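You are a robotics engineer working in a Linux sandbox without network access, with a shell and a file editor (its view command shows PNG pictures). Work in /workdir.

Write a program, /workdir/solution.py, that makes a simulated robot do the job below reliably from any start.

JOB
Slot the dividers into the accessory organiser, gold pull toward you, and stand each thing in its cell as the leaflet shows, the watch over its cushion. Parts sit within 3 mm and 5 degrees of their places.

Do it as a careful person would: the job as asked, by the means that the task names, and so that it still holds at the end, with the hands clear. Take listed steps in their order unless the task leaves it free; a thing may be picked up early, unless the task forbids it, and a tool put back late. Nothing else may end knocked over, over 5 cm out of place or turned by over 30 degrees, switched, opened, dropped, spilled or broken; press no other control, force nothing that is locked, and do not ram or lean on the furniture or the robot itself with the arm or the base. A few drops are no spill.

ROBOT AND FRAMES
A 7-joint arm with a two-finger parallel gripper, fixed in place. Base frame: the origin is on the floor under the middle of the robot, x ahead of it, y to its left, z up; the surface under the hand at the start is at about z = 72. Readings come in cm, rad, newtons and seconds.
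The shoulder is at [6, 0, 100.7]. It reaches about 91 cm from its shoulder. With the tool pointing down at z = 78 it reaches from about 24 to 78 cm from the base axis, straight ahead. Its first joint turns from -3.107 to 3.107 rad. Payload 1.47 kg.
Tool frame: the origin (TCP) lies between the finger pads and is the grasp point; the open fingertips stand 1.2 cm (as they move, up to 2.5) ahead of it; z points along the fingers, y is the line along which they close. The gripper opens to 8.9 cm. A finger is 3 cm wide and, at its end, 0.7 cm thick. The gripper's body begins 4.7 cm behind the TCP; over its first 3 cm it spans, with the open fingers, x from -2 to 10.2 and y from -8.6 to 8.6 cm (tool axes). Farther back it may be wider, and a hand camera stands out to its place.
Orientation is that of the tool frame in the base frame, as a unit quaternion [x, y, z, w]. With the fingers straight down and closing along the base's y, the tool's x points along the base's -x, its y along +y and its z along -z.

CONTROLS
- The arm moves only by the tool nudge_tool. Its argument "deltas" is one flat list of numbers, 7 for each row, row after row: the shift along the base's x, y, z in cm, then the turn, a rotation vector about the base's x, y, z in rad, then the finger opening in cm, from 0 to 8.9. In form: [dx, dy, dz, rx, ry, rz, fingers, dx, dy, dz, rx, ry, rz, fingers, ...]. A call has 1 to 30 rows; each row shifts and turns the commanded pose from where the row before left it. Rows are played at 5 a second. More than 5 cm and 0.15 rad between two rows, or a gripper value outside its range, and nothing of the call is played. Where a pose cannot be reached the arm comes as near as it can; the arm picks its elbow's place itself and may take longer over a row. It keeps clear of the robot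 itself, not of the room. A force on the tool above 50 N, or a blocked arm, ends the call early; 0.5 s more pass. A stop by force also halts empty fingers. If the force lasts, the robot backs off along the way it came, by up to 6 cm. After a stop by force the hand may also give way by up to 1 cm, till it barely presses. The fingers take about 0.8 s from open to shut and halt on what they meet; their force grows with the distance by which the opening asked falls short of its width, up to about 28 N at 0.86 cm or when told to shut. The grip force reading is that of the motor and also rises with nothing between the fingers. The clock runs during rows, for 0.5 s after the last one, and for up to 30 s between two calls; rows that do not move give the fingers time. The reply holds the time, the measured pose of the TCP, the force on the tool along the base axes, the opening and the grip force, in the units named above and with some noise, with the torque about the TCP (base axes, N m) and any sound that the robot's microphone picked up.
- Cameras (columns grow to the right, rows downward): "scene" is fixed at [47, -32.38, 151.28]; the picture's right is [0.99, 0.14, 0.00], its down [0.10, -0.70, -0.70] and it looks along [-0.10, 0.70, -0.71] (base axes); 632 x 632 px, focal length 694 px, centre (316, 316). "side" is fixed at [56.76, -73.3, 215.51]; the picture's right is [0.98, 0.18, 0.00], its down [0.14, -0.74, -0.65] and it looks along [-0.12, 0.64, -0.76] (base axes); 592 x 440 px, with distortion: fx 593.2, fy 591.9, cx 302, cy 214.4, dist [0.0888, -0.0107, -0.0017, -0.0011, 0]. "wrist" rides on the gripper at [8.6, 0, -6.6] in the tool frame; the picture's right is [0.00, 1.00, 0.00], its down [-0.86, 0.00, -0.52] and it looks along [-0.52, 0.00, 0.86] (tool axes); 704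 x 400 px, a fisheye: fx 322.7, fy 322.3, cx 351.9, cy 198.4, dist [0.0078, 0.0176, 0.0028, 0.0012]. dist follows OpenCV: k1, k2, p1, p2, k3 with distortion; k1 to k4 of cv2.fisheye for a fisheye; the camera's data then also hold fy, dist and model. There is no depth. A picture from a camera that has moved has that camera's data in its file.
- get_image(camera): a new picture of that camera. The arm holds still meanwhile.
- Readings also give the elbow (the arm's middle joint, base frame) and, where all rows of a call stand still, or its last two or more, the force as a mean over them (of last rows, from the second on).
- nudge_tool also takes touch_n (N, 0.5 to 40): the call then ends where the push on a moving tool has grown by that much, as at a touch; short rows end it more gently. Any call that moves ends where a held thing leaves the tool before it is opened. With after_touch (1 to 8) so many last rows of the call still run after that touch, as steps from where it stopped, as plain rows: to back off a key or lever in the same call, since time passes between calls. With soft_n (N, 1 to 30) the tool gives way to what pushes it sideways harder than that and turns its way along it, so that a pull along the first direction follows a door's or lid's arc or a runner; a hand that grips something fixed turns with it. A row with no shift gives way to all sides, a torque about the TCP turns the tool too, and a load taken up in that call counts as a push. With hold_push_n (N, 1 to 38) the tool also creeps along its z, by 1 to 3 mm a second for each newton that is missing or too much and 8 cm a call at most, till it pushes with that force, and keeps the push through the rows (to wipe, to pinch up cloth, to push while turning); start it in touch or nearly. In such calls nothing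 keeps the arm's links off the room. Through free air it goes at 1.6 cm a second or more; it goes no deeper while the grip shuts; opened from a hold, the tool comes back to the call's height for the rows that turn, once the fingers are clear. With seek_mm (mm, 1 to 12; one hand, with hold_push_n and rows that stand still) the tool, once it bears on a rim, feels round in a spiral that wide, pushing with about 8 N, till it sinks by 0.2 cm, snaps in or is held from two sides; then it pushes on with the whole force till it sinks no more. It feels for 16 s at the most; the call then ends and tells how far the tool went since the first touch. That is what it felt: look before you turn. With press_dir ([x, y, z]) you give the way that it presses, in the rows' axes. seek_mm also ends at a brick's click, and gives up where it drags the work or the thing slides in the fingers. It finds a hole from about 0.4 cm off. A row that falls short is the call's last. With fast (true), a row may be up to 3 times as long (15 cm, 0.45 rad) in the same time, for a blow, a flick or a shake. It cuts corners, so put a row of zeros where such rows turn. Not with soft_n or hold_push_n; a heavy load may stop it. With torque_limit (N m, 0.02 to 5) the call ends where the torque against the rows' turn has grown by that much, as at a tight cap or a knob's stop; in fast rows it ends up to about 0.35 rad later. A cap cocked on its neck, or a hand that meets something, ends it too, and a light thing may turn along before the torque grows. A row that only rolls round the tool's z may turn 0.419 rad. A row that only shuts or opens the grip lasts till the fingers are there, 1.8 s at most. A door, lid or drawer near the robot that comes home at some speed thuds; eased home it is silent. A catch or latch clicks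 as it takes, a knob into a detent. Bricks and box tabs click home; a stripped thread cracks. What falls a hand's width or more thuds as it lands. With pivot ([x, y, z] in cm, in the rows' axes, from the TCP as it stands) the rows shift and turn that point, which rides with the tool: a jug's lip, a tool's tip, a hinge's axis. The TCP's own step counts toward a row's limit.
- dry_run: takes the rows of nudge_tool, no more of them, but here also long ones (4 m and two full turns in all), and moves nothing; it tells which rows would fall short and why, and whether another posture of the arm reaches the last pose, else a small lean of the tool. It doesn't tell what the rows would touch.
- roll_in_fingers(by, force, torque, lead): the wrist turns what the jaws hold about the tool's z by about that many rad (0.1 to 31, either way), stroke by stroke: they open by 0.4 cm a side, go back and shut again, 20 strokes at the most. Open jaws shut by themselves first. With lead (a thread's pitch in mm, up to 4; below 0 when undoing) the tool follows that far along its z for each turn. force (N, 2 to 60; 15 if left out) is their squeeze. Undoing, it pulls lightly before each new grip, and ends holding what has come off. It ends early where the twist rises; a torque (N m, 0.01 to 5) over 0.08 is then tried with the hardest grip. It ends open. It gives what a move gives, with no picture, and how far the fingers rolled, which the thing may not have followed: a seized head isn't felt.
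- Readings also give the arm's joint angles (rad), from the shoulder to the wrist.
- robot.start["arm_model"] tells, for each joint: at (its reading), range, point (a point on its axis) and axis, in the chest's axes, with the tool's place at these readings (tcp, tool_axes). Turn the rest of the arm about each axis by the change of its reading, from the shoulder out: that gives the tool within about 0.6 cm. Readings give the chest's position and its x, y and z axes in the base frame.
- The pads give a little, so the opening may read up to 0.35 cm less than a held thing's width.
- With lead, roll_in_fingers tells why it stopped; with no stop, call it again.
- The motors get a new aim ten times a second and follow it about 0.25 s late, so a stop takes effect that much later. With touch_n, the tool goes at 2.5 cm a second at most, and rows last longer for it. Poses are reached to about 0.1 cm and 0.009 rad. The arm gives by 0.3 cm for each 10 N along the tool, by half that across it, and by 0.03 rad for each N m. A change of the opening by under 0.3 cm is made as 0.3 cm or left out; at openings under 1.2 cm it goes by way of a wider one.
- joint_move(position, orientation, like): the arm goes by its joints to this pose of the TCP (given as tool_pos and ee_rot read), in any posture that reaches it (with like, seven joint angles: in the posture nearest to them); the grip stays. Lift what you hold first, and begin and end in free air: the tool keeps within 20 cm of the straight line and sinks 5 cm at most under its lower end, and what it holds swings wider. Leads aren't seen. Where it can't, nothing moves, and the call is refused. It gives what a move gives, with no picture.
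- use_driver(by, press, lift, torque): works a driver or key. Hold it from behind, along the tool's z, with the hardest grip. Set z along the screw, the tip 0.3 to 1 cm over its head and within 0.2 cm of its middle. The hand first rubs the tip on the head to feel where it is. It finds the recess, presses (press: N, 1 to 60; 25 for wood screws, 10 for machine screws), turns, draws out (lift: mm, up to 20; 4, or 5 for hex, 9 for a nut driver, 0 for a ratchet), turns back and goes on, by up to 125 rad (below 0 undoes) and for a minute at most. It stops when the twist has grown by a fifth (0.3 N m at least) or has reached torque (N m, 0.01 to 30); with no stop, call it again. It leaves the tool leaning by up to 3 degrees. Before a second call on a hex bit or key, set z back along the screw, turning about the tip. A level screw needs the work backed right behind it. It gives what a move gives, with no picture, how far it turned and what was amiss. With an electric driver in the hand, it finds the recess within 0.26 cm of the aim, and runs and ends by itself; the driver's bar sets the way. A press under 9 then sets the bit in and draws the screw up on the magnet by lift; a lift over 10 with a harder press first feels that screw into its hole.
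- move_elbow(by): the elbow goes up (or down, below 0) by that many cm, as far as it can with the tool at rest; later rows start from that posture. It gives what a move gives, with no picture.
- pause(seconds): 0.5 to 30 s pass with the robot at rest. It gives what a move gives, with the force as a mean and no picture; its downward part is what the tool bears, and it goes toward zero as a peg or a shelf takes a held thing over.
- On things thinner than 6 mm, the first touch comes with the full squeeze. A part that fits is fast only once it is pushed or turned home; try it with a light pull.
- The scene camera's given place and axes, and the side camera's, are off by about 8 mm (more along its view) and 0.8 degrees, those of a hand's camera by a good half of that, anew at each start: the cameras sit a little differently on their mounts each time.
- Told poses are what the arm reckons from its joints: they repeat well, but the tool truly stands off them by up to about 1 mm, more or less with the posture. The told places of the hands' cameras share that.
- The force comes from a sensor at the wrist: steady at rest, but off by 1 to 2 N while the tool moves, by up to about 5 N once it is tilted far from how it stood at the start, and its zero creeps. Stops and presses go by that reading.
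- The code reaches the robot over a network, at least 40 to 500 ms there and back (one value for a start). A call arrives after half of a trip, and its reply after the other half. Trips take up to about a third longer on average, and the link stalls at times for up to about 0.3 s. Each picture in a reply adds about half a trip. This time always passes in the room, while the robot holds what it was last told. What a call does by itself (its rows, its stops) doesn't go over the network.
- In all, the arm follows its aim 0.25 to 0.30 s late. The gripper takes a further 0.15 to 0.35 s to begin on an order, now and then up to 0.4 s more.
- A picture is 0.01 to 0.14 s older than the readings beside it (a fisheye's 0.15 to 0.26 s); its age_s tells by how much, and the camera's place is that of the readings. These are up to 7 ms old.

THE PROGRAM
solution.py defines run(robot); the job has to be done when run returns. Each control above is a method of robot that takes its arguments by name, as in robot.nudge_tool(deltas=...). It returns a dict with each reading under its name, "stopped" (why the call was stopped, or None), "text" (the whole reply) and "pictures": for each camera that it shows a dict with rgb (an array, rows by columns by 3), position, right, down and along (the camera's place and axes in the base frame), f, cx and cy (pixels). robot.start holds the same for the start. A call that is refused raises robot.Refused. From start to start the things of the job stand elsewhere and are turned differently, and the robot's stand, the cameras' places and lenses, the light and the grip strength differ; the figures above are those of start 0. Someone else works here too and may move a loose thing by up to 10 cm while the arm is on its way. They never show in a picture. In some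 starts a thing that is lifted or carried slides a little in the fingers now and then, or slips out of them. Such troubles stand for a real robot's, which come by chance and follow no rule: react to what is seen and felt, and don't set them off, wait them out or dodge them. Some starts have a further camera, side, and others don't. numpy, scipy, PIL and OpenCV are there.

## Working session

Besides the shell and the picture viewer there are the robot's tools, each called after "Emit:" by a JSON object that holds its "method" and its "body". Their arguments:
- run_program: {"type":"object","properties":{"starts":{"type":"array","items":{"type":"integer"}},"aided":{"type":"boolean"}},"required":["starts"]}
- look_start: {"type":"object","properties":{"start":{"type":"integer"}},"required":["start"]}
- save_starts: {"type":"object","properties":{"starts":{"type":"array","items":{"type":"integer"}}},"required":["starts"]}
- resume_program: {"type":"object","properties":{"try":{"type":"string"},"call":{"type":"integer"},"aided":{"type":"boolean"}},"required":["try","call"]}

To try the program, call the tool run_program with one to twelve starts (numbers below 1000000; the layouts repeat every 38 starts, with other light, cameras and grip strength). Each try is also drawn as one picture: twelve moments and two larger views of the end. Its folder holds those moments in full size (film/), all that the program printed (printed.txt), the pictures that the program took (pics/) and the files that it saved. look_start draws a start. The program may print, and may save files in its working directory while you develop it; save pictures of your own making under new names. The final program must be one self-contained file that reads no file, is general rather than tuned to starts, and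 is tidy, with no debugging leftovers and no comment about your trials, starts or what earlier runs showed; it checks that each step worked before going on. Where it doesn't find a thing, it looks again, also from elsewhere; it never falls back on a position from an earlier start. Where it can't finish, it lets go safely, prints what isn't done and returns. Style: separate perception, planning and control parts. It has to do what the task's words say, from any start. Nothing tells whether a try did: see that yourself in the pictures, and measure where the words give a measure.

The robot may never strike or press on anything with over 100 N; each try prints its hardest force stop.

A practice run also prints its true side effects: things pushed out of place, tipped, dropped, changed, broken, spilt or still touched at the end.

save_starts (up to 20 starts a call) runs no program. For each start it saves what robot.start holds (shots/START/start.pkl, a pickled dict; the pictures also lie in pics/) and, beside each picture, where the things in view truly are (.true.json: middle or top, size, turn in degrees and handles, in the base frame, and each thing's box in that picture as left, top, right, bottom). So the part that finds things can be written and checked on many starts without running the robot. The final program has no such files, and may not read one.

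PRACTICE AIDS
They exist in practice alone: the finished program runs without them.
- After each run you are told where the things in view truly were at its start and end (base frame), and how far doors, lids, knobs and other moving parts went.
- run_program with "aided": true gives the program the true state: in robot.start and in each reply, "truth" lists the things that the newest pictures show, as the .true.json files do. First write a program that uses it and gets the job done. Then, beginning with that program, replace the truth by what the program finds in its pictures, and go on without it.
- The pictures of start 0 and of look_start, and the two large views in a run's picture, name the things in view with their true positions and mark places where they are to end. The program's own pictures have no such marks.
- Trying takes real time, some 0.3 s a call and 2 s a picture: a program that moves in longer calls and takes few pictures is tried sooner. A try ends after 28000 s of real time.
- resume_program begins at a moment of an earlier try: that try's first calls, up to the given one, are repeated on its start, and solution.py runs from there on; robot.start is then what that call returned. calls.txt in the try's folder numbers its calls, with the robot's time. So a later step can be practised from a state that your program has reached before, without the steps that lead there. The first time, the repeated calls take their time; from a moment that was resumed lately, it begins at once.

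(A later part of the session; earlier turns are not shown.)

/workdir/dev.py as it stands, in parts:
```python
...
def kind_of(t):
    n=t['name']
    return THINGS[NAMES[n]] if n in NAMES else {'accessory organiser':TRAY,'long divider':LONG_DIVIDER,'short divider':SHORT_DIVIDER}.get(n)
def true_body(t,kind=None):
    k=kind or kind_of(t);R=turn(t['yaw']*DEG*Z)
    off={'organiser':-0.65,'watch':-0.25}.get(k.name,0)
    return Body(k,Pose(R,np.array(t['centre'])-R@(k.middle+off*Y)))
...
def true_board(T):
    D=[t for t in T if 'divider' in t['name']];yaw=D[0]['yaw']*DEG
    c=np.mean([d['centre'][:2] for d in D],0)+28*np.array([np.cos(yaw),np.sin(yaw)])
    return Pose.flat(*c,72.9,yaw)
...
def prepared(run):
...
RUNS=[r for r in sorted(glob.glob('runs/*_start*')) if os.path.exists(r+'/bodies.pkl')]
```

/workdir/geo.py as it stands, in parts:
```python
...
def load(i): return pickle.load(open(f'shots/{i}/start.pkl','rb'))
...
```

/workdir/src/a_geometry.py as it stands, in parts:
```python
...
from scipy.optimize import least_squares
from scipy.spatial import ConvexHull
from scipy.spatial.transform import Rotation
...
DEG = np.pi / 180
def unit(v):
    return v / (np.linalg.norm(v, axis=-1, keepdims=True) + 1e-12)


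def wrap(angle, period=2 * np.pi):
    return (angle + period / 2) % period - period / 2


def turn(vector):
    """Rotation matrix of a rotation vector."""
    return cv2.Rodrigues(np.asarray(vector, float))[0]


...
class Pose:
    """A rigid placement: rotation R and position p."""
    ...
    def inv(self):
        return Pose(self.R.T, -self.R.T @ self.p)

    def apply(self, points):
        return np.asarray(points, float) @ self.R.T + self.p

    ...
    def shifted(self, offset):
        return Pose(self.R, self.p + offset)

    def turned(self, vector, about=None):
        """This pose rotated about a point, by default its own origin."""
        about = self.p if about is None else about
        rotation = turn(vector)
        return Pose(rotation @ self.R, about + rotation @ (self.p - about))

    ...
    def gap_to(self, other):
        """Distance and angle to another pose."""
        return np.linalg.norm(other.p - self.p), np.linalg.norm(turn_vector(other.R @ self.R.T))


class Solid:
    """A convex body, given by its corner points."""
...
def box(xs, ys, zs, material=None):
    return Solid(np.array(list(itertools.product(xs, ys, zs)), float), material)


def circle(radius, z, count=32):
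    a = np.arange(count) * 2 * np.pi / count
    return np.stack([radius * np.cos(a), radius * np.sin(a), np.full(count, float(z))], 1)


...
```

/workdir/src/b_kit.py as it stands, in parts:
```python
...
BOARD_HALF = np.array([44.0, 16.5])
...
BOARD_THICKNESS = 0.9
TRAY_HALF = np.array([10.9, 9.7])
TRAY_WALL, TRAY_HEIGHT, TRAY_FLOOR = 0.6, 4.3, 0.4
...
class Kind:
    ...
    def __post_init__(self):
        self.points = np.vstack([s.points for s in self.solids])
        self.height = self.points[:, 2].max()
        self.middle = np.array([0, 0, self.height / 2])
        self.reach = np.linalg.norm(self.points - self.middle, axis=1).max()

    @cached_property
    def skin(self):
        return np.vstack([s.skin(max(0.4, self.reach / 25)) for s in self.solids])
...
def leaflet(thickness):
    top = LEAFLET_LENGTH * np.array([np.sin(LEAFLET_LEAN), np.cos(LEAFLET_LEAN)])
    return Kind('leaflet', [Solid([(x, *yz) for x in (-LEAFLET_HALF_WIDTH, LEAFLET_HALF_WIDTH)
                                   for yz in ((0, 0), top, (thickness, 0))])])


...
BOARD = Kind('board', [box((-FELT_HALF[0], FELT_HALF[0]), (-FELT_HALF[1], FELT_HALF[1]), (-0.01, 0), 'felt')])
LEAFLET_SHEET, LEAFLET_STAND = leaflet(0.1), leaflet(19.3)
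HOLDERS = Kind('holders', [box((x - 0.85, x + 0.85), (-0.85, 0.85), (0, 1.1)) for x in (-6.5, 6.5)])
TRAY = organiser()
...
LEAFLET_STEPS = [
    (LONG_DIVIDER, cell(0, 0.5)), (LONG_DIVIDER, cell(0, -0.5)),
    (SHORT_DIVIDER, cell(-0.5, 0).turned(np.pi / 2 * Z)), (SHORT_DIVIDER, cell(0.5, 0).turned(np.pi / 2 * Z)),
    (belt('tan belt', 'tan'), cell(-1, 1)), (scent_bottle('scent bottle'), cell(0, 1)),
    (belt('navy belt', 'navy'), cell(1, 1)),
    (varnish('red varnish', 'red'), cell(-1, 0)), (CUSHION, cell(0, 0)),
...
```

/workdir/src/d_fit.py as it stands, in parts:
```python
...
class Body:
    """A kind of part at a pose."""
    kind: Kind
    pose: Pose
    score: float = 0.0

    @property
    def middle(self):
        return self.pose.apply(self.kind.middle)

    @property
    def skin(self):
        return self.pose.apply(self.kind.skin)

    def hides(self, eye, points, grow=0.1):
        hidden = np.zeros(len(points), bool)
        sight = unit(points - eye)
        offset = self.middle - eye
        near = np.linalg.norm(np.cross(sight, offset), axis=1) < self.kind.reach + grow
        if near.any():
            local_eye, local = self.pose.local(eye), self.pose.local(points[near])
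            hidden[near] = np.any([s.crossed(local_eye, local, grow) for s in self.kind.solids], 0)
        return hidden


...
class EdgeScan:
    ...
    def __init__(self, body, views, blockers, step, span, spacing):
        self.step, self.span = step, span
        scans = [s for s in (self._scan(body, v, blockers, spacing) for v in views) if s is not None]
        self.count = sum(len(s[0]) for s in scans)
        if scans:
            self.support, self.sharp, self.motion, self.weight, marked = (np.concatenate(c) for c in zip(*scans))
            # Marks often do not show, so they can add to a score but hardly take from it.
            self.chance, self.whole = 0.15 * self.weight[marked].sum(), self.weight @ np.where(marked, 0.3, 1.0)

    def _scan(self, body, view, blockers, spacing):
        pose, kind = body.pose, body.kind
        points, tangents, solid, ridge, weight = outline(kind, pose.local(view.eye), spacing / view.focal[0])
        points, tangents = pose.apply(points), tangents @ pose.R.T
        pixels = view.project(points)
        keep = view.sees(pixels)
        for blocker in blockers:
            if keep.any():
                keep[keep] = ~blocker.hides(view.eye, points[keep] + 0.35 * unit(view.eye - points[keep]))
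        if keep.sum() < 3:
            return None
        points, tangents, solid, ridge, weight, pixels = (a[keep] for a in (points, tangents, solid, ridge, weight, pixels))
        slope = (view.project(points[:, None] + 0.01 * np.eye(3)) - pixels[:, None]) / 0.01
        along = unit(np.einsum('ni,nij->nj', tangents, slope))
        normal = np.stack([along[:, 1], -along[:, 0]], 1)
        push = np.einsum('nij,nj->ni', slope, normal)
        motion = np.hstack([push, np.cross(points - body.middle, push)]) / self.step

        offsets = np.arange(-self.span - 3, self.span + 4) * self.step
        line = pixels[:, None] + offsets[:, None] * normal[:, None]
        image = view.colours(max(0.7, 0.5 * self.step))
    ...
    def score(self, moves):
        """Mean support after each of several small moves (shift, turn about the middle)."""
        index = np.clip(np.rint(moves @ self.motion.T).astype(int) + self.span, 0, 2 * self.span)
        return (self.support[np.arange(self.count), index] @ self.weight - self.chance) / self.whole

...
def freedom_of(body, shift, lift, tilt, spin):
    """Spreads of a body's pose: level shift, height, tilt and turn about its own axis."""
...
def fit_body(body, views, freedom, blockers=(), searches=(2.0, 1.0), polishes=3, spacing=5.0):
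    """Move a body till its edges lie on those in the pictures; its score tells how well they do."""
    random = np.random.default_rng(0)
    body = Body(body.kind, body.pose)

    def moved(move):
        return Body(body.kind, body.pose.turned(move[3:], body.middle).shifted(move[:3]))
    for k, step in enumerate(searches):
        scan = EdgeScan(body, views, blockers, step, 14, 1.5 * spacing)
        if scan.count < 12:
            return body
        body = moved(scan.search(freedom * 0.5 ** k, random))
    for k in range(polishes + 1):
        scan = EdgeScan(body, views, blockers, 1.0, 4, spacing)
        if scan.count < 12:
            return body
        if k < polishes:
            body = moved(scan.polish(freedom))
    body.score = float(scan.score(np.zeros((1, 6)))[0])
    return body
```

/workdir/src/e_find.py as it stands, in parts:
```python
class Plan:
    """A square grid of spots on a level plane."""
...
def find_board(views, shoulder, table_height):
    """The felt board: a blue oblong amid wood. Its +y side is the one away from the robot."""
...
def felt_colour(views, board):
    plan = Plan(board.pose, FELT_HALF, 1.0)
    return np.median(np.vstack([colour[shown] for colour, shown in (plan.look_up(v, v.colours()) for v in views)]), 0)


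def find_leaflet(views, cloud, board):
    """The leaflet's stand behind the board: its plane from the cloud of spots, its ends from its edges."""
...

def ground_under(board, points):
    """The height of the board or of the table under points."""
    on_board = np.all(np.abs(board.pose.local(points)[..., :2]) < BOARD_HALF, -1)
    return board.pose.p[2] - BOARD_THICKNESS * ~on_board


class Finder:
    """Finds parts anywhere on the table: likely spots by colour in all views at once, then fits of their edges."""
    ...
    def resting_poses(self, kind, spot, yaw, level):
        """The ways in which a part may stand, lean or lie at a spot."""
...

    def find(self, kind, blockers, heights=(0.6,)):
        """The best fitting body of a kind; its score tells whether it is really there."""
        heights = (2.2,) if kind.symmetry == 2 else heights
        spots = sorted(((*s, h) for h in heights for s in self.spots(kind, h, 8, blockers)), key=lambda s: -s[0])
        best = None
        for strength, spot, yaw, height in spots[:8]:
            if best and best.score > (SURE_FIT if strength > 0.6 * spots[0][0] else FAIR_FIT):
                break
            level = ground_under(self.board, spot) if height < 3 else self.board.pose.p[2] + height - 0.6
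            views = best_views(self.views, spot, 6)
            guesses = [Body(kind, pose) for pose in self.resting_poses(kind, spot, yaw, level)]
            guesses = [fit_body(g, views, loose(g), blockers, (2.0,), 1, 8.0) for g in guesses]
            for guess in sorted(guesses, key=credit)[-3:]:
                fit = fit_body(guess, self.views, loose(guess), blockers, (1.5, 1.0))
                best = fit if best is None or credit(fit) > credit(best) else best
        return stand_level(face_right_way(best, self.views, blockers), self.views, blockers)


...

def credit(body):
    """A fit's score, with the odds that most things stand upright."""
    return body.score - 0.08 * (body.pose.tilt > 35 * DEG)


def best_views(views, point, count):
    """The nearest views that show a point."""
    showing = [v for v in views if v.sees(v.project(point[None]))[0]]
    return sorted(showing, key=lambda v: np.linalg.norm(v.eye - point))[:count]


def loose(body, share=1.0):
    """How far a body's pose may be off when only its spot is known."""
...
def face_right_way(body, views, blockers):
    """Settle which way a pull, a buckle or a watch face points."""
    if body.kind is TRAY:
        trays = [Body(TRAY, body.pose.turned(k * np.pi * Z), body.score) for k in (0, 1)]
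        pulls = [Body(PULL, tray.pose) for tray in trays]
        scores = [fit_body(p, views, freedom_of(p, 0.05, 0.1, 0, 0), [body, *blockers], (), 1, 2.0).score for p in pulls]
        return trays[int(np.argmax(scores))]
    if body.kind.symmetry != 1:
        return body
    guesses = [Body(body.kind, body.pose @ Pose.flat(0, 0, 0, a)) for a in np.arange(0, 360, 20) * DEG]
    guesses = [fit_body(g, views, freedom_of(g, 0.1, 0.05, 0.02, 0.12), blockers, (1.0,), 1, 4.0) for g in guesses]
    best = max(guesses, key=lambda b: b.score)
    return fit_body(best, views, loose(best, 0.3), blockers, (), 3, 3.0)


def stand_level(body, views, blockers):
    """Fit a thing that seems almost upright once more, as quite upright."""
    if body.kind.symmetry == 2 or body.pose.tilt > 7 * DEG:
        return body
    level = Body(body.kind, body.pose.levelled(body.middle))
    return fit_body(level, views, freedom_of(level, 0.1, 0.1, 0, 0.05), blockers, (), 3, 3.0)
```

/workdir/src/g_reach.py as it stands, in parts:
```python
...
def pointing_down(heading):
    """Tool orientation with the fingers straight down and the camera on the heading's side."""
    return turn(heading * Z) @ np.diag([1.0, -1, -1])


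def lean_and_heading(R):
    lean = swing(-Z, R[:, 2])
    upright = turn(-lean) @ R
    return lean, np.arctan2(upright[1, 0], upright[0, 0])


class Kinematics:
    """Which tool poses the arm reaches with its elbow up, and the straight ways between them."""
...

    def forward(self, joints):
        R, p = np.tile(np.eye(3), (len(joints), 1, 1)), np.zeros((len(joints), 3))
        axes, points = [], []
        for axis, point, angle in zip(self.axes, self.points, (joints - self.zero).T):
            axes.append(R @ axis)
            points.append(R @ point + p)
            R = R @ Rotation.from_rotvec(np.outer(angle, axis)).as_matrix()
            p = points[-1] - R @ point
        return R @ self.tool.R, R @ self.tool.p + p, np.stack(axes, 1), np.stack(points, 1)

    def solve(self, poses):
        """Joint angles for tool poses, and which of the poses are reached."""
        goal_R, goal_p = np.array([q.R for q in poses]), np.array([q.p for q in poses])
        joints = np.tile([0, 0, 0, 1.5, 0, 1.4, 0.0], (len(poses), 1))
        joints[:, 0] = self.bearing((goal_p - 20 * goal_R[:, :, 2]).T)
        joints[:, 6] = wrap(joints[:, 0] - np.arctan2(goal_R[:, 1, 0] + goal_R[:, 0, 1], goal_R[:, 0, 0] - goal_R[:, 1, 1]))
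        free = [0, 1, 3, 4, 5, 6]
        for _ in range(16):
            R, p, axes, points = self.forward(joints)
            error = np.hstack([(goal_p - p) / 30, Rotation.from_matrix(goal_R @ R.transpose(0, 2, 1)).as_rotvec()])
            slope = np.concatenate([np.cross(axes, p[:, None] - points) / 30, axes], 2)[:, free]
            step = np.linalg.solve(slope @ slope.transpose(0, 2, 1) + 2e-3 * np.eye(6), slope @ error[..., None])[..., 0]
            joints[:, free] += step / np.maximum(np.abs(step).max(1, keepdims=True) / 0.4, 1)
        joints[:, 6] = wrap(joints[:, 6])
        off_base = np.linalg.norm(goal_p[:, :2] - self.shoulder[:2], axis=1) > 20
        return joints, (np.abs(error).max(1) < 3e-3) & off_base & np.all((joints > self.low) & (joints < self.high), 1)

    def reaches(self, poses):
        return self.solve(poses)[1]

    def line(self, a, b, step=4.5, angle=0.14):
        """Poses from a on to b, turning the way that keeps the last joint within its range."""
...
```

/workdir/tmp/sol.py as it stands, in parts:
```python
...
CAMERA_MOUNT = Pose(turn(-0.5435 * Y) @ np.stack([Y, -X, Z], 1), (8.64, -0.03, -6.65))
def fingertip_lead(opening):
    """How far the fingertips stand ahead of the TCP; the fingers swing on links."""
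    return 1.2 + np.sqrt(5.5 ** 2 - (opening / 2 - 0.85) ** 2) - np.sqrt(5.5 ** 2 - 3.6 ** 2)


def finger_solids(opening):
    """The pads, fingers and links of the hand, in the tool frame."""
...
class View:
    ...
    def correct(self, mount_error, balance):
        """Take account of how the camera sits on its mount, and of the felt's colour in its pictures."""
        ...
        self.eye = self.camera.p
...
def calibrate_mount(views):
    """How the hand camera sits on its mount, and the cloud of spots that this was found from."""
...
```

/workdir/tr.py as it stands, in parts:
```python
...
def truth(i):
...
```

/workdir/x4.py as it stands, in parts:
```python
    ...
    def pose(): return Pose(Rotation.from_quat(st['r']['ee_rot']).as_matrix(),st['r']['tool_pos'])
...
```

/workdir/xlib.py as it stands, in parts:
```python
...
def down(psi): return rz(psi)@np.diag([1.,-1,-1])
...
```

```bash
cd /workdir; cat > src/f_scene.py <<'E'


class Scene:
    """What is known of the table. parts[k] is the part of the leaflet's step k, or None while it is lost."""

    def __init__(self):
        self.mount_error, self.balance = np.zeros(6), np.zeros(3)
        self.board = self.leaflet = self.tray = None
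        self.holders = []
        self.parts = [None] * len(LEAFLET_STEPS)

    def bodies(self, *without):
        return [b for b in (self.leaflet, self.tray, *self.holders, *self.parts) if b and b not in without]

    def blockers(self, body):
        """The bodies that may hide some of a body."""
        return [b for b in self.bodies(body) if np.linalg.norm(b.middle - body.middle) < b.kind.reach + body.kind.reach + 14]

    def goal(self, step):
        return self.tray.pose @ LEAFLET_STEPS[step][1]

    def misfit(self, step):
        """How far a part is from its place, level and in height, and by what angle."""
        part, goal = self.parts[step], self.goal(step)
        off = goal.local(part.middle) - part.kind.middle
        return np.linalg.norm(off[:2]), abs(off[2]), part.pose.gap_to(nearest_alike(part, goal))[1]

    def in_organiser(self, body):
        return bool(np.all(np.abs(self.tray.pose.local(body.middle)[:2]) < TRAY_HALF))

    def calibrate(self, views, shoulder):
        """Find the camera's mounting, the board and the leaflet from views all over the table."""
        self.mount_error, cloud = calibrate_mount(views)
        for view in views:
            view.correct(self.mount_error, self.balance)
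        board = find_board(views, shoulder, self.board.pose.p[2] - BOARD_THICKNESS)
        self.balance = felt_colour(views, board)
        for view in views:
            view.correct(self.mount_error, self.balance)
        self.board = fit_body(board, views, freedom_of(board, 0.7, 0.4, 0, 0.015))
        self.leaflet = find_leaflet(views, cloud, self.board)
        return self.board.score > FAIR_FIT and self.leaflet is not None

    def search(self, views):
        """Look through the views for all that is lost."""
        finder = Finder(views, self.board)
        if self.tray is None:
            tray = finder.find(TRAY, [b for b in self.bodies() if b is self.leaflet])
            self.tray = tray if tray.score > POOR_FIT else None
        lost = [k for k, part in enumerate(self.parts) if part is None]
        # Pale things come last: sunlit felt and other things in the shade can look like them.
        for k in sorted(lost, key=lambda k: LEAFLET_STEPS[k][0].pale):
            kind = LEAFLET_STEPS[k][0]
            part = finder.find(kind, self.bodies(), (0.6, 4.0) if self.holders else (0.6,))
            self.parts[k] = part if part.score > (FAIR_FIT if kind.symmetry == 2 else POOR_FIT) else None
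        if not self.holders:
            self.holders = [Body(HOLDERS, p.pose) for p in self.parts if p and p.kind.symmetry == 2]

    def refit(self, body, views, thorough=False):
        """Measure a body afresh near where it was. Tells whether the views show it there."""
        blockers = self.blockers(body)
        fit = fit_body(body, views, loose(body, 0.7), blockers, (2.5, 1.2), 3, 4.0)
        if thorough and body.kind.symmetry != 2:
            if fit.score < SURE_FIT:
                ground = fit.pose.apply(fit.kind.points)[:, 2].min()
                fit = max(fit, Finder(views, self.board).fit_at(body.kind, fit.middle, 0.0, ground, blockers), key=credit)
            fit = face_right_way(fit, views, blockers)
        fit = stand_level(fit, views, blockers)
        if fit.score > POOR_FIT:
            body.pose, body.score = fit.pose, fit.score
        return fit.score > POOR_FIT

    def check_others(self, views, *without):
        """Follow up every body that the views should show plainly and that is no longer where it was."""
        for body in [b for b in (self.tray, *self.parts) if b and b not in without]:
            near = [v for v in views if np.linalg.norm(v.eye - body.middle) < 35 + body.kind.reach]
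            fit = fit_body(body, near, loose(body, 0.3), self.blockers(body), (), 1)
            if fit.seen > 0.8 and fit.score < POOR_FIT and not self.refit(body, near):
                self.lose(body)

    def lose(self, body):
        self.tray = None if body is self.tray else self.tray
        self.parts = [None if part is body else part for part in self.parts]


def nearest_alike(body, pose):
    """Of the poses in which the body looks the same as at the given one, the nearest to its own."""
    spin = (pose.inv() @ body.pose).yaw
    if body.kind.symmetry:
        spin -= wrap(spin, 2 * np.pi / body.kind.symmetry)
    return pose @ Pose.flat(0, 0, 0, spin)
E
python3 - <<'E'
s=open('src/d_fit.py').read()
s=s.replace("    score: float = 0.0\n","    score: float = 0.0\n    seen: float = 0.0  # how many whole outlines the score rests on\n")
s=s.replace('''        scans = [s for s in''','''        self.seen = 0.0
        scans = [s for s in''')
s=s.replace('''        if keep.sum() < 3:
            return None
''','''        if keep.sum() < 3:
            return None
        self.seen += keep.mean()
''')
s=s.replace("    body.score = float(scan.score(np.zeros((1, 6)))[0])\n","    body.score, body.seen = float(scan.score(np.zeros((1, 6)))[0]), scan.seen\n")
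s=s.replace('''        pose, kind = body.pose, body.kind
''','''        pose, kind = body.pose, body.kind
        if unit(body.middle - view.eye) @ view.camera.R[:, 2] < 0.2 and kind.reach < 10:
            return None
''')
open('src/d_fit.py','w').write(s)
s=open('src/b_kit.py').read()
s=s.replace('''axis=1).max()

    @cached''','''axis=1).max()
        self.pale = self.symmetry != 2 and self.solids[0].material in ('white', 'grey')

    @cached''')
open('src/b_kit.py','w').write(s)
s=open('src/e_find.py').read()
a=s.index("    def find(self");b=s.index("def credit")
s=s[:a]+'''    def fit_at(self, kind, spot, yaw, level, blockers):
        views = best_views(self.views, spot, 6)
        guesses = [Body(kind, pose) for pose in self.resting_poses(kind, spot, yaw, level)]
        guesses = sorted((fit_body(g, views, loose(g), blockers, (2.0,), 1, 8.0) for g in guesses), key=credit)
        return max((fit_body(g, self.views, loose(g), blockers, (1.5, 1.0)) for g in guesses[-3:]), key=credit)

    def find(self, kind, blockers, heights=(0.6,)):
        """The best fitting body of a kind; its score tells whether it is really there."""
        heights = (2.2,) if kind.symmetry == 2 else heights
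        spots = sorted(((*s, h) for h in heights for s in self.spots(kind, h, 8, blockers)), key=lambda s: -s[0])
        best = Body(kind, self.board.pose, -1.0)
        for strength, spot, yaw, height in spots[:8]:
            if best.score > (SURE_FIT if strength > 0.6 * spots[0][0] else FAIR_FIT):
                break
            level = ground_under(self.board, spot) if height < 3 else self.board.pose.p[2] + height - 0.6
            fit = self.fit_at(kind, spot, yaw, level, blockers)
            best = max(best, fit, key=credit) if fit.seen > 0.8 else best
        return stand_level(face_right_way(best, self.views, blockers), self.views, blockers)


SURE_FIT, FAIR_FIT, POOR_FIT = 0.75, 0.55, 0.42


'''+s[b:]
s=s.replace("Body(TRAY, body.pose.turned(k * np.pi * Z), body.score) for k","Body(TRAY, body.pose.turned(k * np.pi * Z), body.score, body.seen) for k")
open('src/e_find.py','w').write(s)
s=open('src/g_reach.py').read()
s=s.replace('''        joints[:, 6] = wrap(joints[:, 6])
        off_base = np.linalg.norm(goal_p[:, :2] - self.shoulder[:2], axis=1) > 20
        return joints, (np.abs(error).max(1) < 3e-3) & off_base & np.all((joints > self.low) & (joints < self.high), 1)
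''','''        joints[:, 6] = wrap(joints[:, 6])
        off_base = np.linalg.norm(goal_p[:, :2] - self.shoulder[:2], axis=1) > 20
        return joints, (np.abs(error).max(1) < 3e-3) & off_base & np.all((joints > self.low) & (joints < self.high), 1)
''')
s=s.replace('''    def forward(self''','''    def inward(self, point):
        return unit((self.shoulder - point) * (1, 1, 0))

    def forward(self''')
open('src/g_reach.py','w').write(s)
E
cat > src/h_grasp.py <<'E'


FULL_OPENING = 8.9
CARRY_HEIGHT = 9.0  # over the board: above the tallest thing


class Shape:
    """Several solids that move as one, set up for quick distances."""

    def __init__(self, solids):
        most = max(len(s.planes) for s in solids)
        planes = np.array([np.resize(s.planes, (most, 4)) for s in solids]).transpose(1, 0, 2)
        self.normals, self.offsets = planes[..., :3].reshape(-1, 3), planes[..., 3, None]
        self.corners = np.vstack([s.points for s in solids])
        self.low, self.high = self.corners.min(0) - 2, self.corners.max(0) + 2

    def distance(self, pose, points):
        """From the shape at a pose to the nearest of the points; 2 if none is nearer."""
        local = pose.local(points)
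        local = local[np.all((local > self.low) & (local < self.high), 1)].astype(np.float32)
        planes = (self.normals @ local.T).reshape(*self.offsets.shape[:2], -1) + self.offsets
        return float(planes.max(0).min(initial=2.0))


@cache
def _hand(opening):
    wrist = Solid(np.vstack([circle(r, z, 8) for r, z in ((6.5, -8.5), (6.5, -30))]))
    return Shape([*finger_solids(opening), box((-2.2, 2.2), (-4.3, 4.3), (-9, -4.7)),
                  box((0, 10.2), (-2.5, 2.5), (-10, -4.7)), wrist])


def hand(opening):
    return _hand(round(min(opening, FULL_OPENING) * 20) / 20)


@cache
def crate(kind):
    return Shape([box(*zip(kind.points.min(0), kind.points.max(0)))])


@dataclass(eq=False)
class Grasp:
    tool: Pose  # in the part's frame
    width: float
    cost: float = 0.0


@cache
def grasp_families(kind):
    """All grasps of a kind, best first. Those of one family differ only by a turn that leaves the part alike."""
    families = []
    alike = 1 if kind is TRAY else kind.symmetry or 24
    for hold in kind.holds:
        tip, sides = fingertip_lead(hold.width), hold.sides or 24
        axis = np.arange(hold.low + 0.025, hold.high, 0.05)[:, None] * Z
        for pitch in np.arange(-84, 85, 12) * DEG:
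            R = pointing_down(0) @ turn(pitch * Y)
            for height in np.arange(hold.high + 0.15, hold.low + 0.6, -0.45 if pitch else -0.225):
                tool = Pose(R, height * Z - (tip - 1) * R[:, 2])
                x, _, z = tool.local(axis).T
                bearing = 0.05 * np.sum((np.abs(x) < 1.4) & (z < tip) & (z > tip - 3.8))
                if bearing < 0.75:
                    continue
                cost = hold.cost + (pitch / 0.7) ** 2 + 1.2 * max(0, 1.8 - bearing) + 0.1 * max(0, 2.6 - bearing)
                for first in range(max(1, sides // alike)):
                    tools = [hold.axis @ Pose.flat(0, 0, 0, 2 * np.pi * k / sides) @ tool
                             for k in range(first, sides, max(1, sides // alike))]
                    if all(hand(hold.width + 0.3).distance(tools[0] @ Pose(p=d * Z), kind.skin) > 0.02 for d in (0.4, -2)):
                        families.append([Grasp(t, hold.width, cost) for t in tools])
    return sorted(families, key=lambda family: family[0].cost)


class Room:
    """What the hand has to keep clear of."""

    def __init__(self, board, bodies):
        self.board = board
        self.points = np.vstack([body.skin for body in bodies])

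    def around(self, point, radius):
        near = Room.__new__(Room)
        near.board, near.points = self.board, self.points[np.linalg.norm(self.points - point, axis=1) < radius]
        return near

    def headroom(self, shape, pose):
        corners = pose.apply(shape.corners)
        return (corners[:, 2] - ground_under(self.board, corners, 0.6)).min()

    def clearance(self, shape, pose):
        return min(shape.distance(pose, self.points), self.headroom(shape, pose))


@dataclass
class Contact:
    """The hand at a part that is picked up or set down."""
    grasp: Grasp
    tool: Pose
    opening: float
    leeway: float
    cost: float


class Site:
    """A part's pose, now or to come, with the ways in which the hand can get at it there."""

    def __init__(self, kinematics, room, kind, pose, grasps, least=0.2):
        self.room, self.kind, self.pose, self.least = room.around(pose.p, 42), kind, pose, least
        self.safe = room.board.pose.p[2] + CARRY_HEIGHT
        self.rise = max(self.safe - pose.apply(kind.points)[:, 2].min(), 3.0)
        grasps = [g for g in grasps if pose.R[2] @ g.tool.R[:, 2] < -np.cos(62 * DEG)]
        self.reached, self.rated = set(), {}
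        if grasps:
            tools = [pose @ g.tool for g in grasps]
            joints, reached = kinematics.solve(tools + [self.withdrawn(t) for t in tools] + [self.lifted(t) for t in tools])
            reached = reached.reshape(3, -1).all(0) & (np.ptp(joints.reshape(3, -1, 7), axis=0).max(1) < 1.3)
            self.reached = {g for g, ok in zip(grasps, reached) if ok}

    def withdrawn(self, tool):
        return tool @ Pose(p=-Z * np.clip((self.safe + 1.5 - tool.p[2]) / -tool.R[2, 2], 4.0, 12.0))

    def lifted(self, tool):
        return tool.shifted(self.rise * Z)

    def contact(self, grasp):
        """The safest opening for a grasp here, or None if there is none."""
        if grasp not in self.rated:
            self.rated[grasp] = self._rate(grasp) if grasp in self.reached else None
        return self.rated[grasp]

    def _rate(self, grasp):
        tool, shut = self.pose @ grasp.tool, hand(grasp.width)
        headroom = self.room.headroom(shut, tool)
        if headroom < 0.25 or shut.distance(tool, self.room.points) < self.least:
            return None
        leeway, opening = -1.0, None
        for gap in (1.1, 0.6, 0.35, 0.2, 0.1):
            if gap > leeway:
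                spread = hand(grasp.width + 2 * gap)
                free = min(spread.distance(tool, self.room.points), gap, 2 * self.room.headroom(spread, tool) + 0.2)
                if free > leeway:
                    leeway, opening = free, min(grasp.width + 2 * gap, FULL_OPENING)
        on_the_way = [(hand(opening), tool @ Pose(p=-3 * Z)), (hand(opening), self.withdrawn(tool)),
                      (shut, tool.shifted(3 * Z)), (shut, self.lifted(tool))]
        if leeway < self.least or any(s.distance(p, self.room.points) < min(leeway, 0.4) - 0.05 for s, p in on_the_way):
            return None
        lean = np.arccos(-tool.R[2, 2].clip(-1, 1))
        cost = (lean / 0.7) ** 2 + 2.5 * max(0, 0.5 - leeway) + 0.3 * max(0, 1.0 - leeway) + 1.5 * max(0, 0.5 - headroom)
        return Contact(grasp, tool, opening, leeway, cost)

    def best(self, family, prefer=None):
        """The best contact of a family of grasps, rather one with the tool turned as preferred."""
        def cost(contact):
            return contact.cost + (0.0 if prefer is None else 0.03 * (3 - np.trace(prefer.T @ contact.tool.R)))
        return min(filter(None, map(self.contact, family)), key=cost, default=None)


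@dataclass
class Transfer:
    """Take a part from one site to another."""
    body: Body
    source: Site
    take: Contact
    target: Site
    put: Contact
    final: bool = True

    @property
    def cost(self):
        return self.take.grasp.cost + self.take.cost + self.put.cost
E
cat > src/i_plan.py <<'E'


# Views all over the board: the camera's x and y on it, then heading, pitch and roll in degrees.
# The spread of turns and leans is what shows how the camera sits on its mount.
SURVEY = [(-32, -6, 160, 20, 0), (-20, 6, 90, 20, 0), (-4, -14, -20, -15, 0), (2, 10, 90, 35, 0),
          (14, -18, -10, 0, 30), (22, -8, 30, 20, 0), (24, 18, 90, 25, 0), (48, 10, 90, 10, 30),
          (48, -4, 10, -10, 0), (36, -14, 170, 15, -30), (26, 4, 190, 20, 0), (6, -2, 170, -15, 0)]
SURVEY_HEIGHT = 29.0  # over the board: above the leaflet


class Planner:
    def __init__(self, kinematics, scene):
        self.kinematics, self.scene = kinematics, scene

    def room(self, *without):
        return Room(self.scene.board, self.scene.bodies(*without))

    # ---- where to look from

    def survey_poses(self, shift=(0, 0)):
        board, poses = self.scene.board.pose, []
        for x, y, heading, pitch, roll in SURVEY:
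            R = pointing_down(board.yaw + heading * DEG) @ turn(pitch * DEG * Y) @ turn(roll * DEG * X)
            place = board.apply((x + shift[0], y + shift[1], SURVEY_HEIGHT)) - R @ CAMERA_MOUNT.p * (1, 1, 0)
            tries = [Pose(R, place + d * self.kinematics.inward(place)) for d in (0, 4, -4, 8, -8, 12, -12, 16, 20, 24, 28)]
            poses += [pose for pose, ok in zip(tries, self.kinematics.reaches(tries)) if ok][:1]
        return poses

    def viewpoint(self, target, heading, offset):
        """A free tool pose with the camera as near as may be to an offset (ahead, aside, up) from a target."""
        wish, tries = target + turn(heading * Z) @ offset, []
        for pull, rise, spin, off_axis in itertools.product((0, 3, 6, 10, 15, -5, -10), (0, 5), (0, 25, -25, 55, -55, 90, -90, 140, -140), (None, 36)):
            eye = wish + pull * self.kinematics.inward(wish) + rise * Z
            upright = pointing_down(heading + spin * DEG)
            x, y, z = (target - eye) @ upright
            fore, side = np.arctan2(-x, z), np.arctan2(y, np.hypot(x, z))
            pitch = (np.clip(fore, 14 * DEG, 32 * DEG) if off_axis is None else off_axis * DEG) - fore
            R = upright @ turn(pitch * Y) @ turn((np.clip(side, -0.5, 0.5) - side) * X)
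            tries.append((abs(pull) / 5 + rise / 4 + abs(spin) / 60 + abs(pitch), Pose(R, eye - R @ CAMERA_MOUNT.p)))
        poses = [pose for _, pose in sorted(tries, key=lambda t: t[0])]
        room, spread = self.room(), hand(FULL_OPENING)
        low = self.scene.board.pose.p[2] + CARRY_HEIGHT - 0.5
        return next((pose for pose, ok in zip(poses, self.kinematics.reaches(poses))
                     if ok and pose.apply(spread.corners)[:, 2].min() > low and room.clearance(spread, pose) > 1.5), None)

    def close_views(self, body, heading=None):
        """Poses from which to measure a body, with the camera's side toward the heading if there is one."""
        outward = self.kinematics.bearing(body.middle)
        if body.kind is TRAY:
            offsets = [(13, 9, 23), (13, -9, 23), (1, 0, 25)]
            heading = self.scene.board.pose.yaw + np.pi / 2 if heading is None else heading
        elif body.kind.symmetry == 2:
            offsets = [(9, 6, 19), (-3, -6, 19)]
            heading = outward + wrap(body.pose.yaw + np.pi / 2 - outward, np.pi)
        else:
            offsets = [(5.5, 7.5, 17.5), (5.5, -7.5, 17.5)]
        poses = [self.viewpoint(body.middle, outward if heading is None else heading, np.array(o, float)) for o in offsets]
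        return [pose for pose in poses if pose]

    # ---- how to get there

    def route(self, start, end, opening, load=None):
        """Poses that lead from start to end through free air. A load is a body with its pose in the tool frame."""
        room, shapes = self.room(*([load[0]] if load else [])), [(hand(opening), Pose())]
        if load:
            shapes.append((crate(load[0].kind), load[1]))

        def clearance(pose):
            return min(room.clearance(shape, pose @ place) for shape, place in shapes)

        def stepped_back(pose, rise, pull):
            lean = lean_and_heading(pose.R)[0] * min(pull / 16, 1)
            return pose.turned(-lean).shifted(rise * Z + pull * self.kinematics.inward(pose.p))
        needed, rated = min(1.3, clearance(start), clearance(end)) - 0.05, []
        for rise, pull in ((0, 0), (3, 0), (3, 6), (7, 3), (7, 12), (3, -8), (14, 8), (14, 20), (20, 14)):
            stops = [start, stepped_back(start, rise, pull), stepped_back(end, rise, pull), end] if rise else [start, end]
            poses = [pose for a, b in zip(stops, stops[1:]) for pose in self.kinematics.line(a, b)]
            joints, _ = self.kinematics.solve(poses)
            beyond = np.mean((joints[:, 3] < 0.55) | (joints[:, 3] > 3.05) | (np.abs(joints[:, 6]) > 3.0))
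            flaw = 5 * max(0, needed - min(map(clearance, poses))) + 3 * beyond
            if not flaw:
                return poses
            rated.append((flaw + 0.01 * rise, poses))
        return min(rated, key=lambda r: r[0])[1]

    # ---- how to move a part

    def site(self, body, pose, least, grasps=None):
        grasps = grasps or [grasp for family in grasp_families(body.kind) for grasp in family]
        return Site(self.kinematics, self.room(body), body.kind, pose, grasps, least)

    def between(self, body, source, target, limit=np.inf):
        """The cheapest transfer between two sites."""
        best, away = None, pointing_down(self.scene.board.pose.yaw + np.pi / 2)
        for family in grasp_families(body.kind):
            if family[0].cost >= (best.cost if best else limit):
                break
            if source.reached.isdisjoint(family) or not (put := target.best(family, away)):
                continue
            if family[0].cost + put.cost < (best.cost if best else limit):
                take = source.best(family, pointing_down(self.kinematics.bearing(body.middle)))
                if take and take.grasp.cost + take.cost + put.cost < (best.cost if best else limit):
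                    best = Transfer(body, source, take, target, put)
        return best

    def free_spots(self, body, count):
        """Level spots on the board with room all round, in easy reach and rather near the body."""
        plan = Plan(self.scene.board.pose, BOARD_HALF - 3.5, 1.0)
        spots = plan.points().reshape(-1, 3)
        free = KDTree(self.room(body).points[:, :2]).query(spots[:, :2])[0]
        range_off = np.abs(np.linalg.norm((spots - self.kinematics.shoulder)[:, :2], axis=1) - 48)
        merit = np.minimum(free, 8) - 0.2 * np.maximum(range_off - 10, 0) - 0.02 * np.linalg.norm(spots - body.middle, axis=1)
        merit[(free < 3.8) | np.all(np.abs(self.scene.tray.pose.local(spots)[:, :2]) < TRAY_HALF, 1)] = -np.inf
        chosen = []
        while len(chosen) < count and merit.max() > -np.inf:
            chosen.append(spots[merit.argmax()])
            merit[np.linalg.norm(spots - chosen[-1], axis=1) < 6] = -np.inf
        return chosen

    def staging_sites(self, body, grasps=None):
        turns = {0: (0,), 4: (0, 45), 1: (0, 50, -50, 100, -100)}.get(body.kind.symmetry, ())
        for spot in self.free_spots(body, 4):
            for angle in turns:
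                yield self.site(body, Pose.flat(*spot, self.scene.tray.pose.yaw + angle * DEG), 0.3, grasps)

    def transfer(self, step):
        """The next move toward a step's goal: straight there, by way of a free spot, or a neighbour out of the way."""
        body = self.scene.parts[step]
        source = self.site(body, body.pose, 0.0 if self.scene.in_organiser(body) else 0.2)
        target = self.site(body, self.scene.goal(step), 0.0)
        direct = self.between(body, source, target)
        if direct and (direct.cost < 4.5 or body.kind.symmetry == 2):
            return direct
        best, best_cost = direct, direct.cost if direct else np.inf
        for k, stage in enumerate(self.staging_sites(body)):
            onward = self.between(body, stage, target, best_cost - 1.5)
            first = onward and self.between(body, source, stage, best_cost - 1.5 - onward.cost)
            if first:
                best, best_cost, first.final = first, first.cost + onward.cost + 1.5, False
            if best and k >= 2:
                break
        return best or self.clearing(body)

    def clearing(self, body):
        """A move that takes a neighbour out of the way."""
        others = [p for p in self.scene.parts if p and p is not body and not self.scene.in_organiser(p)]
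        for other in sorted(others, key=lambda p: np.linalg.norm(p.middle - body.middle))[:3]:
            if np.linalg.norm(other.middle - body.middle) < 12:
                source = self.site(other, other.pose, 0.2)
                for stage in self.staging_sites(other):
                    if np.linalg.norm(stage.pose.p - body.middle) > 12 and (move := self.between(other, source, stage)):
                        move.final = False
                        return move
        return None

    # ---- how to turn the organiser

    def turning(self):
        """A grip on a wall and the tool poses that turn the organiser's pull toward the robot, just off the board."""
        tray, board = self.scene.tray, self.scene.board.pose
        room, start = self.room(tray), board.inv() @ tray.pose
        points = board.local(room.points)

        def margin(states, lift):
            flat = np.unique((points[(points[:, 2] > lift - 0.8) & (points[:, 2] < lift + 5), :2] * 2).round() / 2, axis=0)
            x, y = (flat[np.abs(flat[:, 0]) < 32] - states[:, None, :2]).transpose(2, 0, 1)
            c, s = np.cos(states[:, 2:]), np.sin(states[:, 2:])
            u, v = np.abs(c * x + s * y), c * y - s * x
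            walls = np.maximum(u - TRAY_HALF[0], np.abs(v) - TRAY_HALF[1])
            return np.minimum(walls, np.maximum(u - 2.1, np.abs(v + TRAY_HALF[1]) - 1.3)).min(1, initial=9.0)

        def sweep(*stops):
            return np.vstack([np.linspace(a, b, 2 + int(max(np.linalg.norm((b - a)[:2]) / 2, abs(b - a)[2] / 0.1)))[1:]
                              for a, b in itertools.pairwise(np.array(stops, float))])
        spots = np.array(list(itertools.product(np.arange(-8, 8.1), np.arange(-8, 6.1), [0])))
        end = spots[np.argmax(np.minimum(margin(spots, 0), 5) - 0.25 * np.linalg.norm(spots - Y, axis=1))]
        source = self.site(tray, tray.pose, 0.2)
        takes = sorted(filter(None, map(source.contact, source.reached)), key=lambda t: t.cost + t.grasp.cost)[:40]
        for lift, yaw in itertools.product((0.5, 4.0, CARRY_HEIGHT), (start.yaw, start.yaw - np.copysign(2 * np.pi, start.yaw))):
            first = (*start.p[:2], yaw)
            ways = [sweep(first, (x, y, a * yaw), (x, y, (1 - a) * yaw), end) for x, y, _ in spots[::2] for a in (1, 0.75, 0.5)]
            least = min(1.2, margin(np.array([first]), lift)[0] - 0.3)
            margins = [margin(way, lift).min() for way in ways]
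            best = int(np.argmax([min(m, 2.5) - 0.01 * len(way) for m, way in zip(margins, ways)]))
            if margins[best] < least:
                continue
            for take in takes:
                tools = [board @ Pose.flat(x, y, start.p[2] + lift, a) @ take.grasp.tool for x, y, a in ways[best]]
                joints, reached = self.kinematics.solve([take.tool, *tools])
                if (reached.all() and np.abs(np.diff(joints, axis=0)).max() < 1
                        and all(room.clearance(hand(TRAY_WALL), tool) > 0.7 for tool in tools)):
                    return source, take, lift, tools
        return None
E
sed -i 's/from scipy.spatial import ConvexHull/from scipy.spatial import ConvexHull, KDTree/' src/a_geometry.py
python3 - <<'E'
s=open('/workdir/src/e_find.py').read()
s=s.replace("def ground_under(board, points):","def ground_under(board, points, margin=0.0):").replace("[..., :2]) < BOARD_HALF, -1)","[..., :2]) < BOARD_HALF + margin, -1)")
open('/workdir/src/e_find.py','w').write(s)
E
cat > p1.py <<'E'
from dev import *
from geo import load
from tr import truth
def scene_of(i):
    T=truth(i);S=Scene();S.board=Body(BOARD,true_board(T).shifted(0));S.board.pose=S.board.pose@Pose(p=(0,0.2,0))
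    known=None
    for r in RUNS:
        if r.endswith(f'start{i}'): known=prepared(r)
    lf=[t for t in T if t['name']=='leaflet']
    S.leaflet=Body(LEAFLET_STAND,S.board.pose@Pose(p=(0,21,-0.9)))
    if known:
        B=known[3];S.leaflet=find_leaflet(known[1],known[2],known[4])
    else:
        B=[]
        for t in T:
            if not kind_of(t): continue
            b=true_body(t)
            if t['tilt']>2 and b.kind is not TRAY:
                l=S.board.pose.local(b.middle)[:2];k=np.argmax(abs(l)-BOARD_HALF)
                b.pose=b.pose.turned(t['tilt']*DEG*np.cross(Z,S.board.pose.R[:,k]*np.sign(l[k])),b.middle)
            B.append(b)
        xs=[S.board.pose.local(b.middle) for b in B if b.kind.symmetry!=2];xs=[q[0] for q in xs if q[1]>17]
        if xs and min(xs)<25: S.leaflet.pose=S.leaflet.pose@Pose(p=(min(xs)-25,0,0))
    S.tray=[b for b in B if b.kind is TRAY][0]
    B=sorted(B,key=lambda b:np.linalg.norm(b.middle[:2]))
    for k,(kind,_) in enumerate(LEAFLET_STEPS):
        c=[b for b in B if b.kind is kind and b not in S.parts];S.parts[k]=c[0] if c else None
    S.holders=[Body(HOLDERS,p.pose) for p in S.parts[:4]]
    return S
if __name__=='__main__':
  for i in eval(sys.argv[1]):
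    S=scene_of(i);K=Kinematics(load(i));P=Planner(K,S);t0=time.time();out=f'{i}:'
    r=P.turning()
    if r is None: out+=' NO TURN';S.tray.pose=S.board.pose
    else: out+=f' turn lift {r[2]} n {len(r[3])} c {r[1].cost+r[1].grasp.cost:.1f}';S.tray.pose=(r[3][-1]@r[1].grasp.tool.inv()).shifted(-r[2]*Z);out+=f' {S.board.pose.local(S.tray.pose.p)[:2].round()}'
    for k in range(14):
        if S.parts[k] is None: out+=' missing';continue
        out+=' |'
        for n in range(4):
            m=P.transfer(k)
            if m is None: out+=f' NONE {S.parts[k].kind.name} {S.board.pose.local(S.parts[k].middle).round()}';S.parts[k].pose=S.goal(k);break
            out+=('' if m.final else ' S' if m.body is S.parts[k] else ' CLEAR')+f' {m.cost:.1f}'
            if len(sys.argv)>2: print(m.body.kind.name,[ (round(c.leeway,2),round(c.opening,2),round(np.arccos(-c.tool.R[2,2]*0.99999)/DEG),round(c.cost,2)) for c in (m.take,m.put)],m.put.grasp.tool.p,round(fingertip_lead(m.put.grasp.width),2),len(P.close_views(m.body)))
            m.body.pose=m.target.pose
            if m.final: break
    print(out,round(time.time()-t0),flush=True)
E
python3 p1.py [0] v
```

```text
long divider [(1.1, 2.6, 0, np.float64(0.0)), (1.1, 2.6, 0, np.float64(0.0))] [0.   0.   3.08] 2.5 2
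long divider [(1.1, 2.6, 0, np.float64(0.0)), (1.1, 2.6, 0, np.float64(0.0))] [0.   0.   3.08] 2.5 2
short divider [(1.1, 2.6, 0, np.float64(0.0)), (1.1, 2.6, 0, np.float64(0.0))] [0.   0.   3.08] 2.5 2
short divider [(1.1, 2.6, 12, np.float64(0.09)), (1.09, 2.6, 12, np.float64(0.09))] [0.31 0.   3.27] 2.5 2
tan belt [(1.1, 7.0, 0, np.float64(0.0)), (0.1, 5.0, 0, np.float64(1.27))] [0.   0.   4.57] 2.32 2
scent bottle [(1.1, 6.0, 0, np.float64(0.0)), (0.35, 4.5, 0, np.float64(0.57))] [0.   0.   4.29] 2.44 2
navy belt [(1.1, 7.0, 0, np.float64(0.0)), (0.1, 5.0, 0, np.float64(1.27))] [0.   0.   4.57] 2.32 2
red varnish [(1.1, 3.7, 0, np.float64(0.0)), (1.06, 3.7, 0, np.float64(0.0))] [0.   0.   7.09] 2.54 2
watch cushion [(1.1, 6.0, 0, np.float64(0.0)), (0.94, 6.0, 0, np.float64(0.02))] [0.   0.   6.04] 2.44 2
white varnish [(1.1, 3.7, 0, np.float64(0.0)), (1.06, 3.7, 0, np.float64(0.0))] [0.   0.   7.09] 2.54 2
purple ring case [(1.1, 6.2, 18, np.float64(0.21)), (0.25, 4.7, 0, np.float64(0.85))] [0.   0.   4.77] 2.42 2
balm pot [(1.1, 6.9, 8, np.float64(0.04)), (0.54, 6.9, 12, np.float64(0.23))] [-0.   -0.28  5.6 ] 2.33 2
teal ring case [(1.1, 6.2, 17, np.float64(0.18)), (0.18, 4.7, 24, np.float64(1.41))] [0.   0.58 5.1 ] 2.42 2
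watch [(1.1, 7.05, 0, np.float64(0.0)), (1.0, 7.05, 0, np.float64(0.0))] [0.   0.   2.81] 2.31 2
0: turn lift 0.5 n 21 c 0.0 [-3.  1.] | 0.0 | 0.0 | 0.0 | 0.3 | 1.4 | 0.6 | 1.4 | 0.0 | 0.2 | 0.0 | 1.2 | 1.1 | 2.5 | 0.7 17
```

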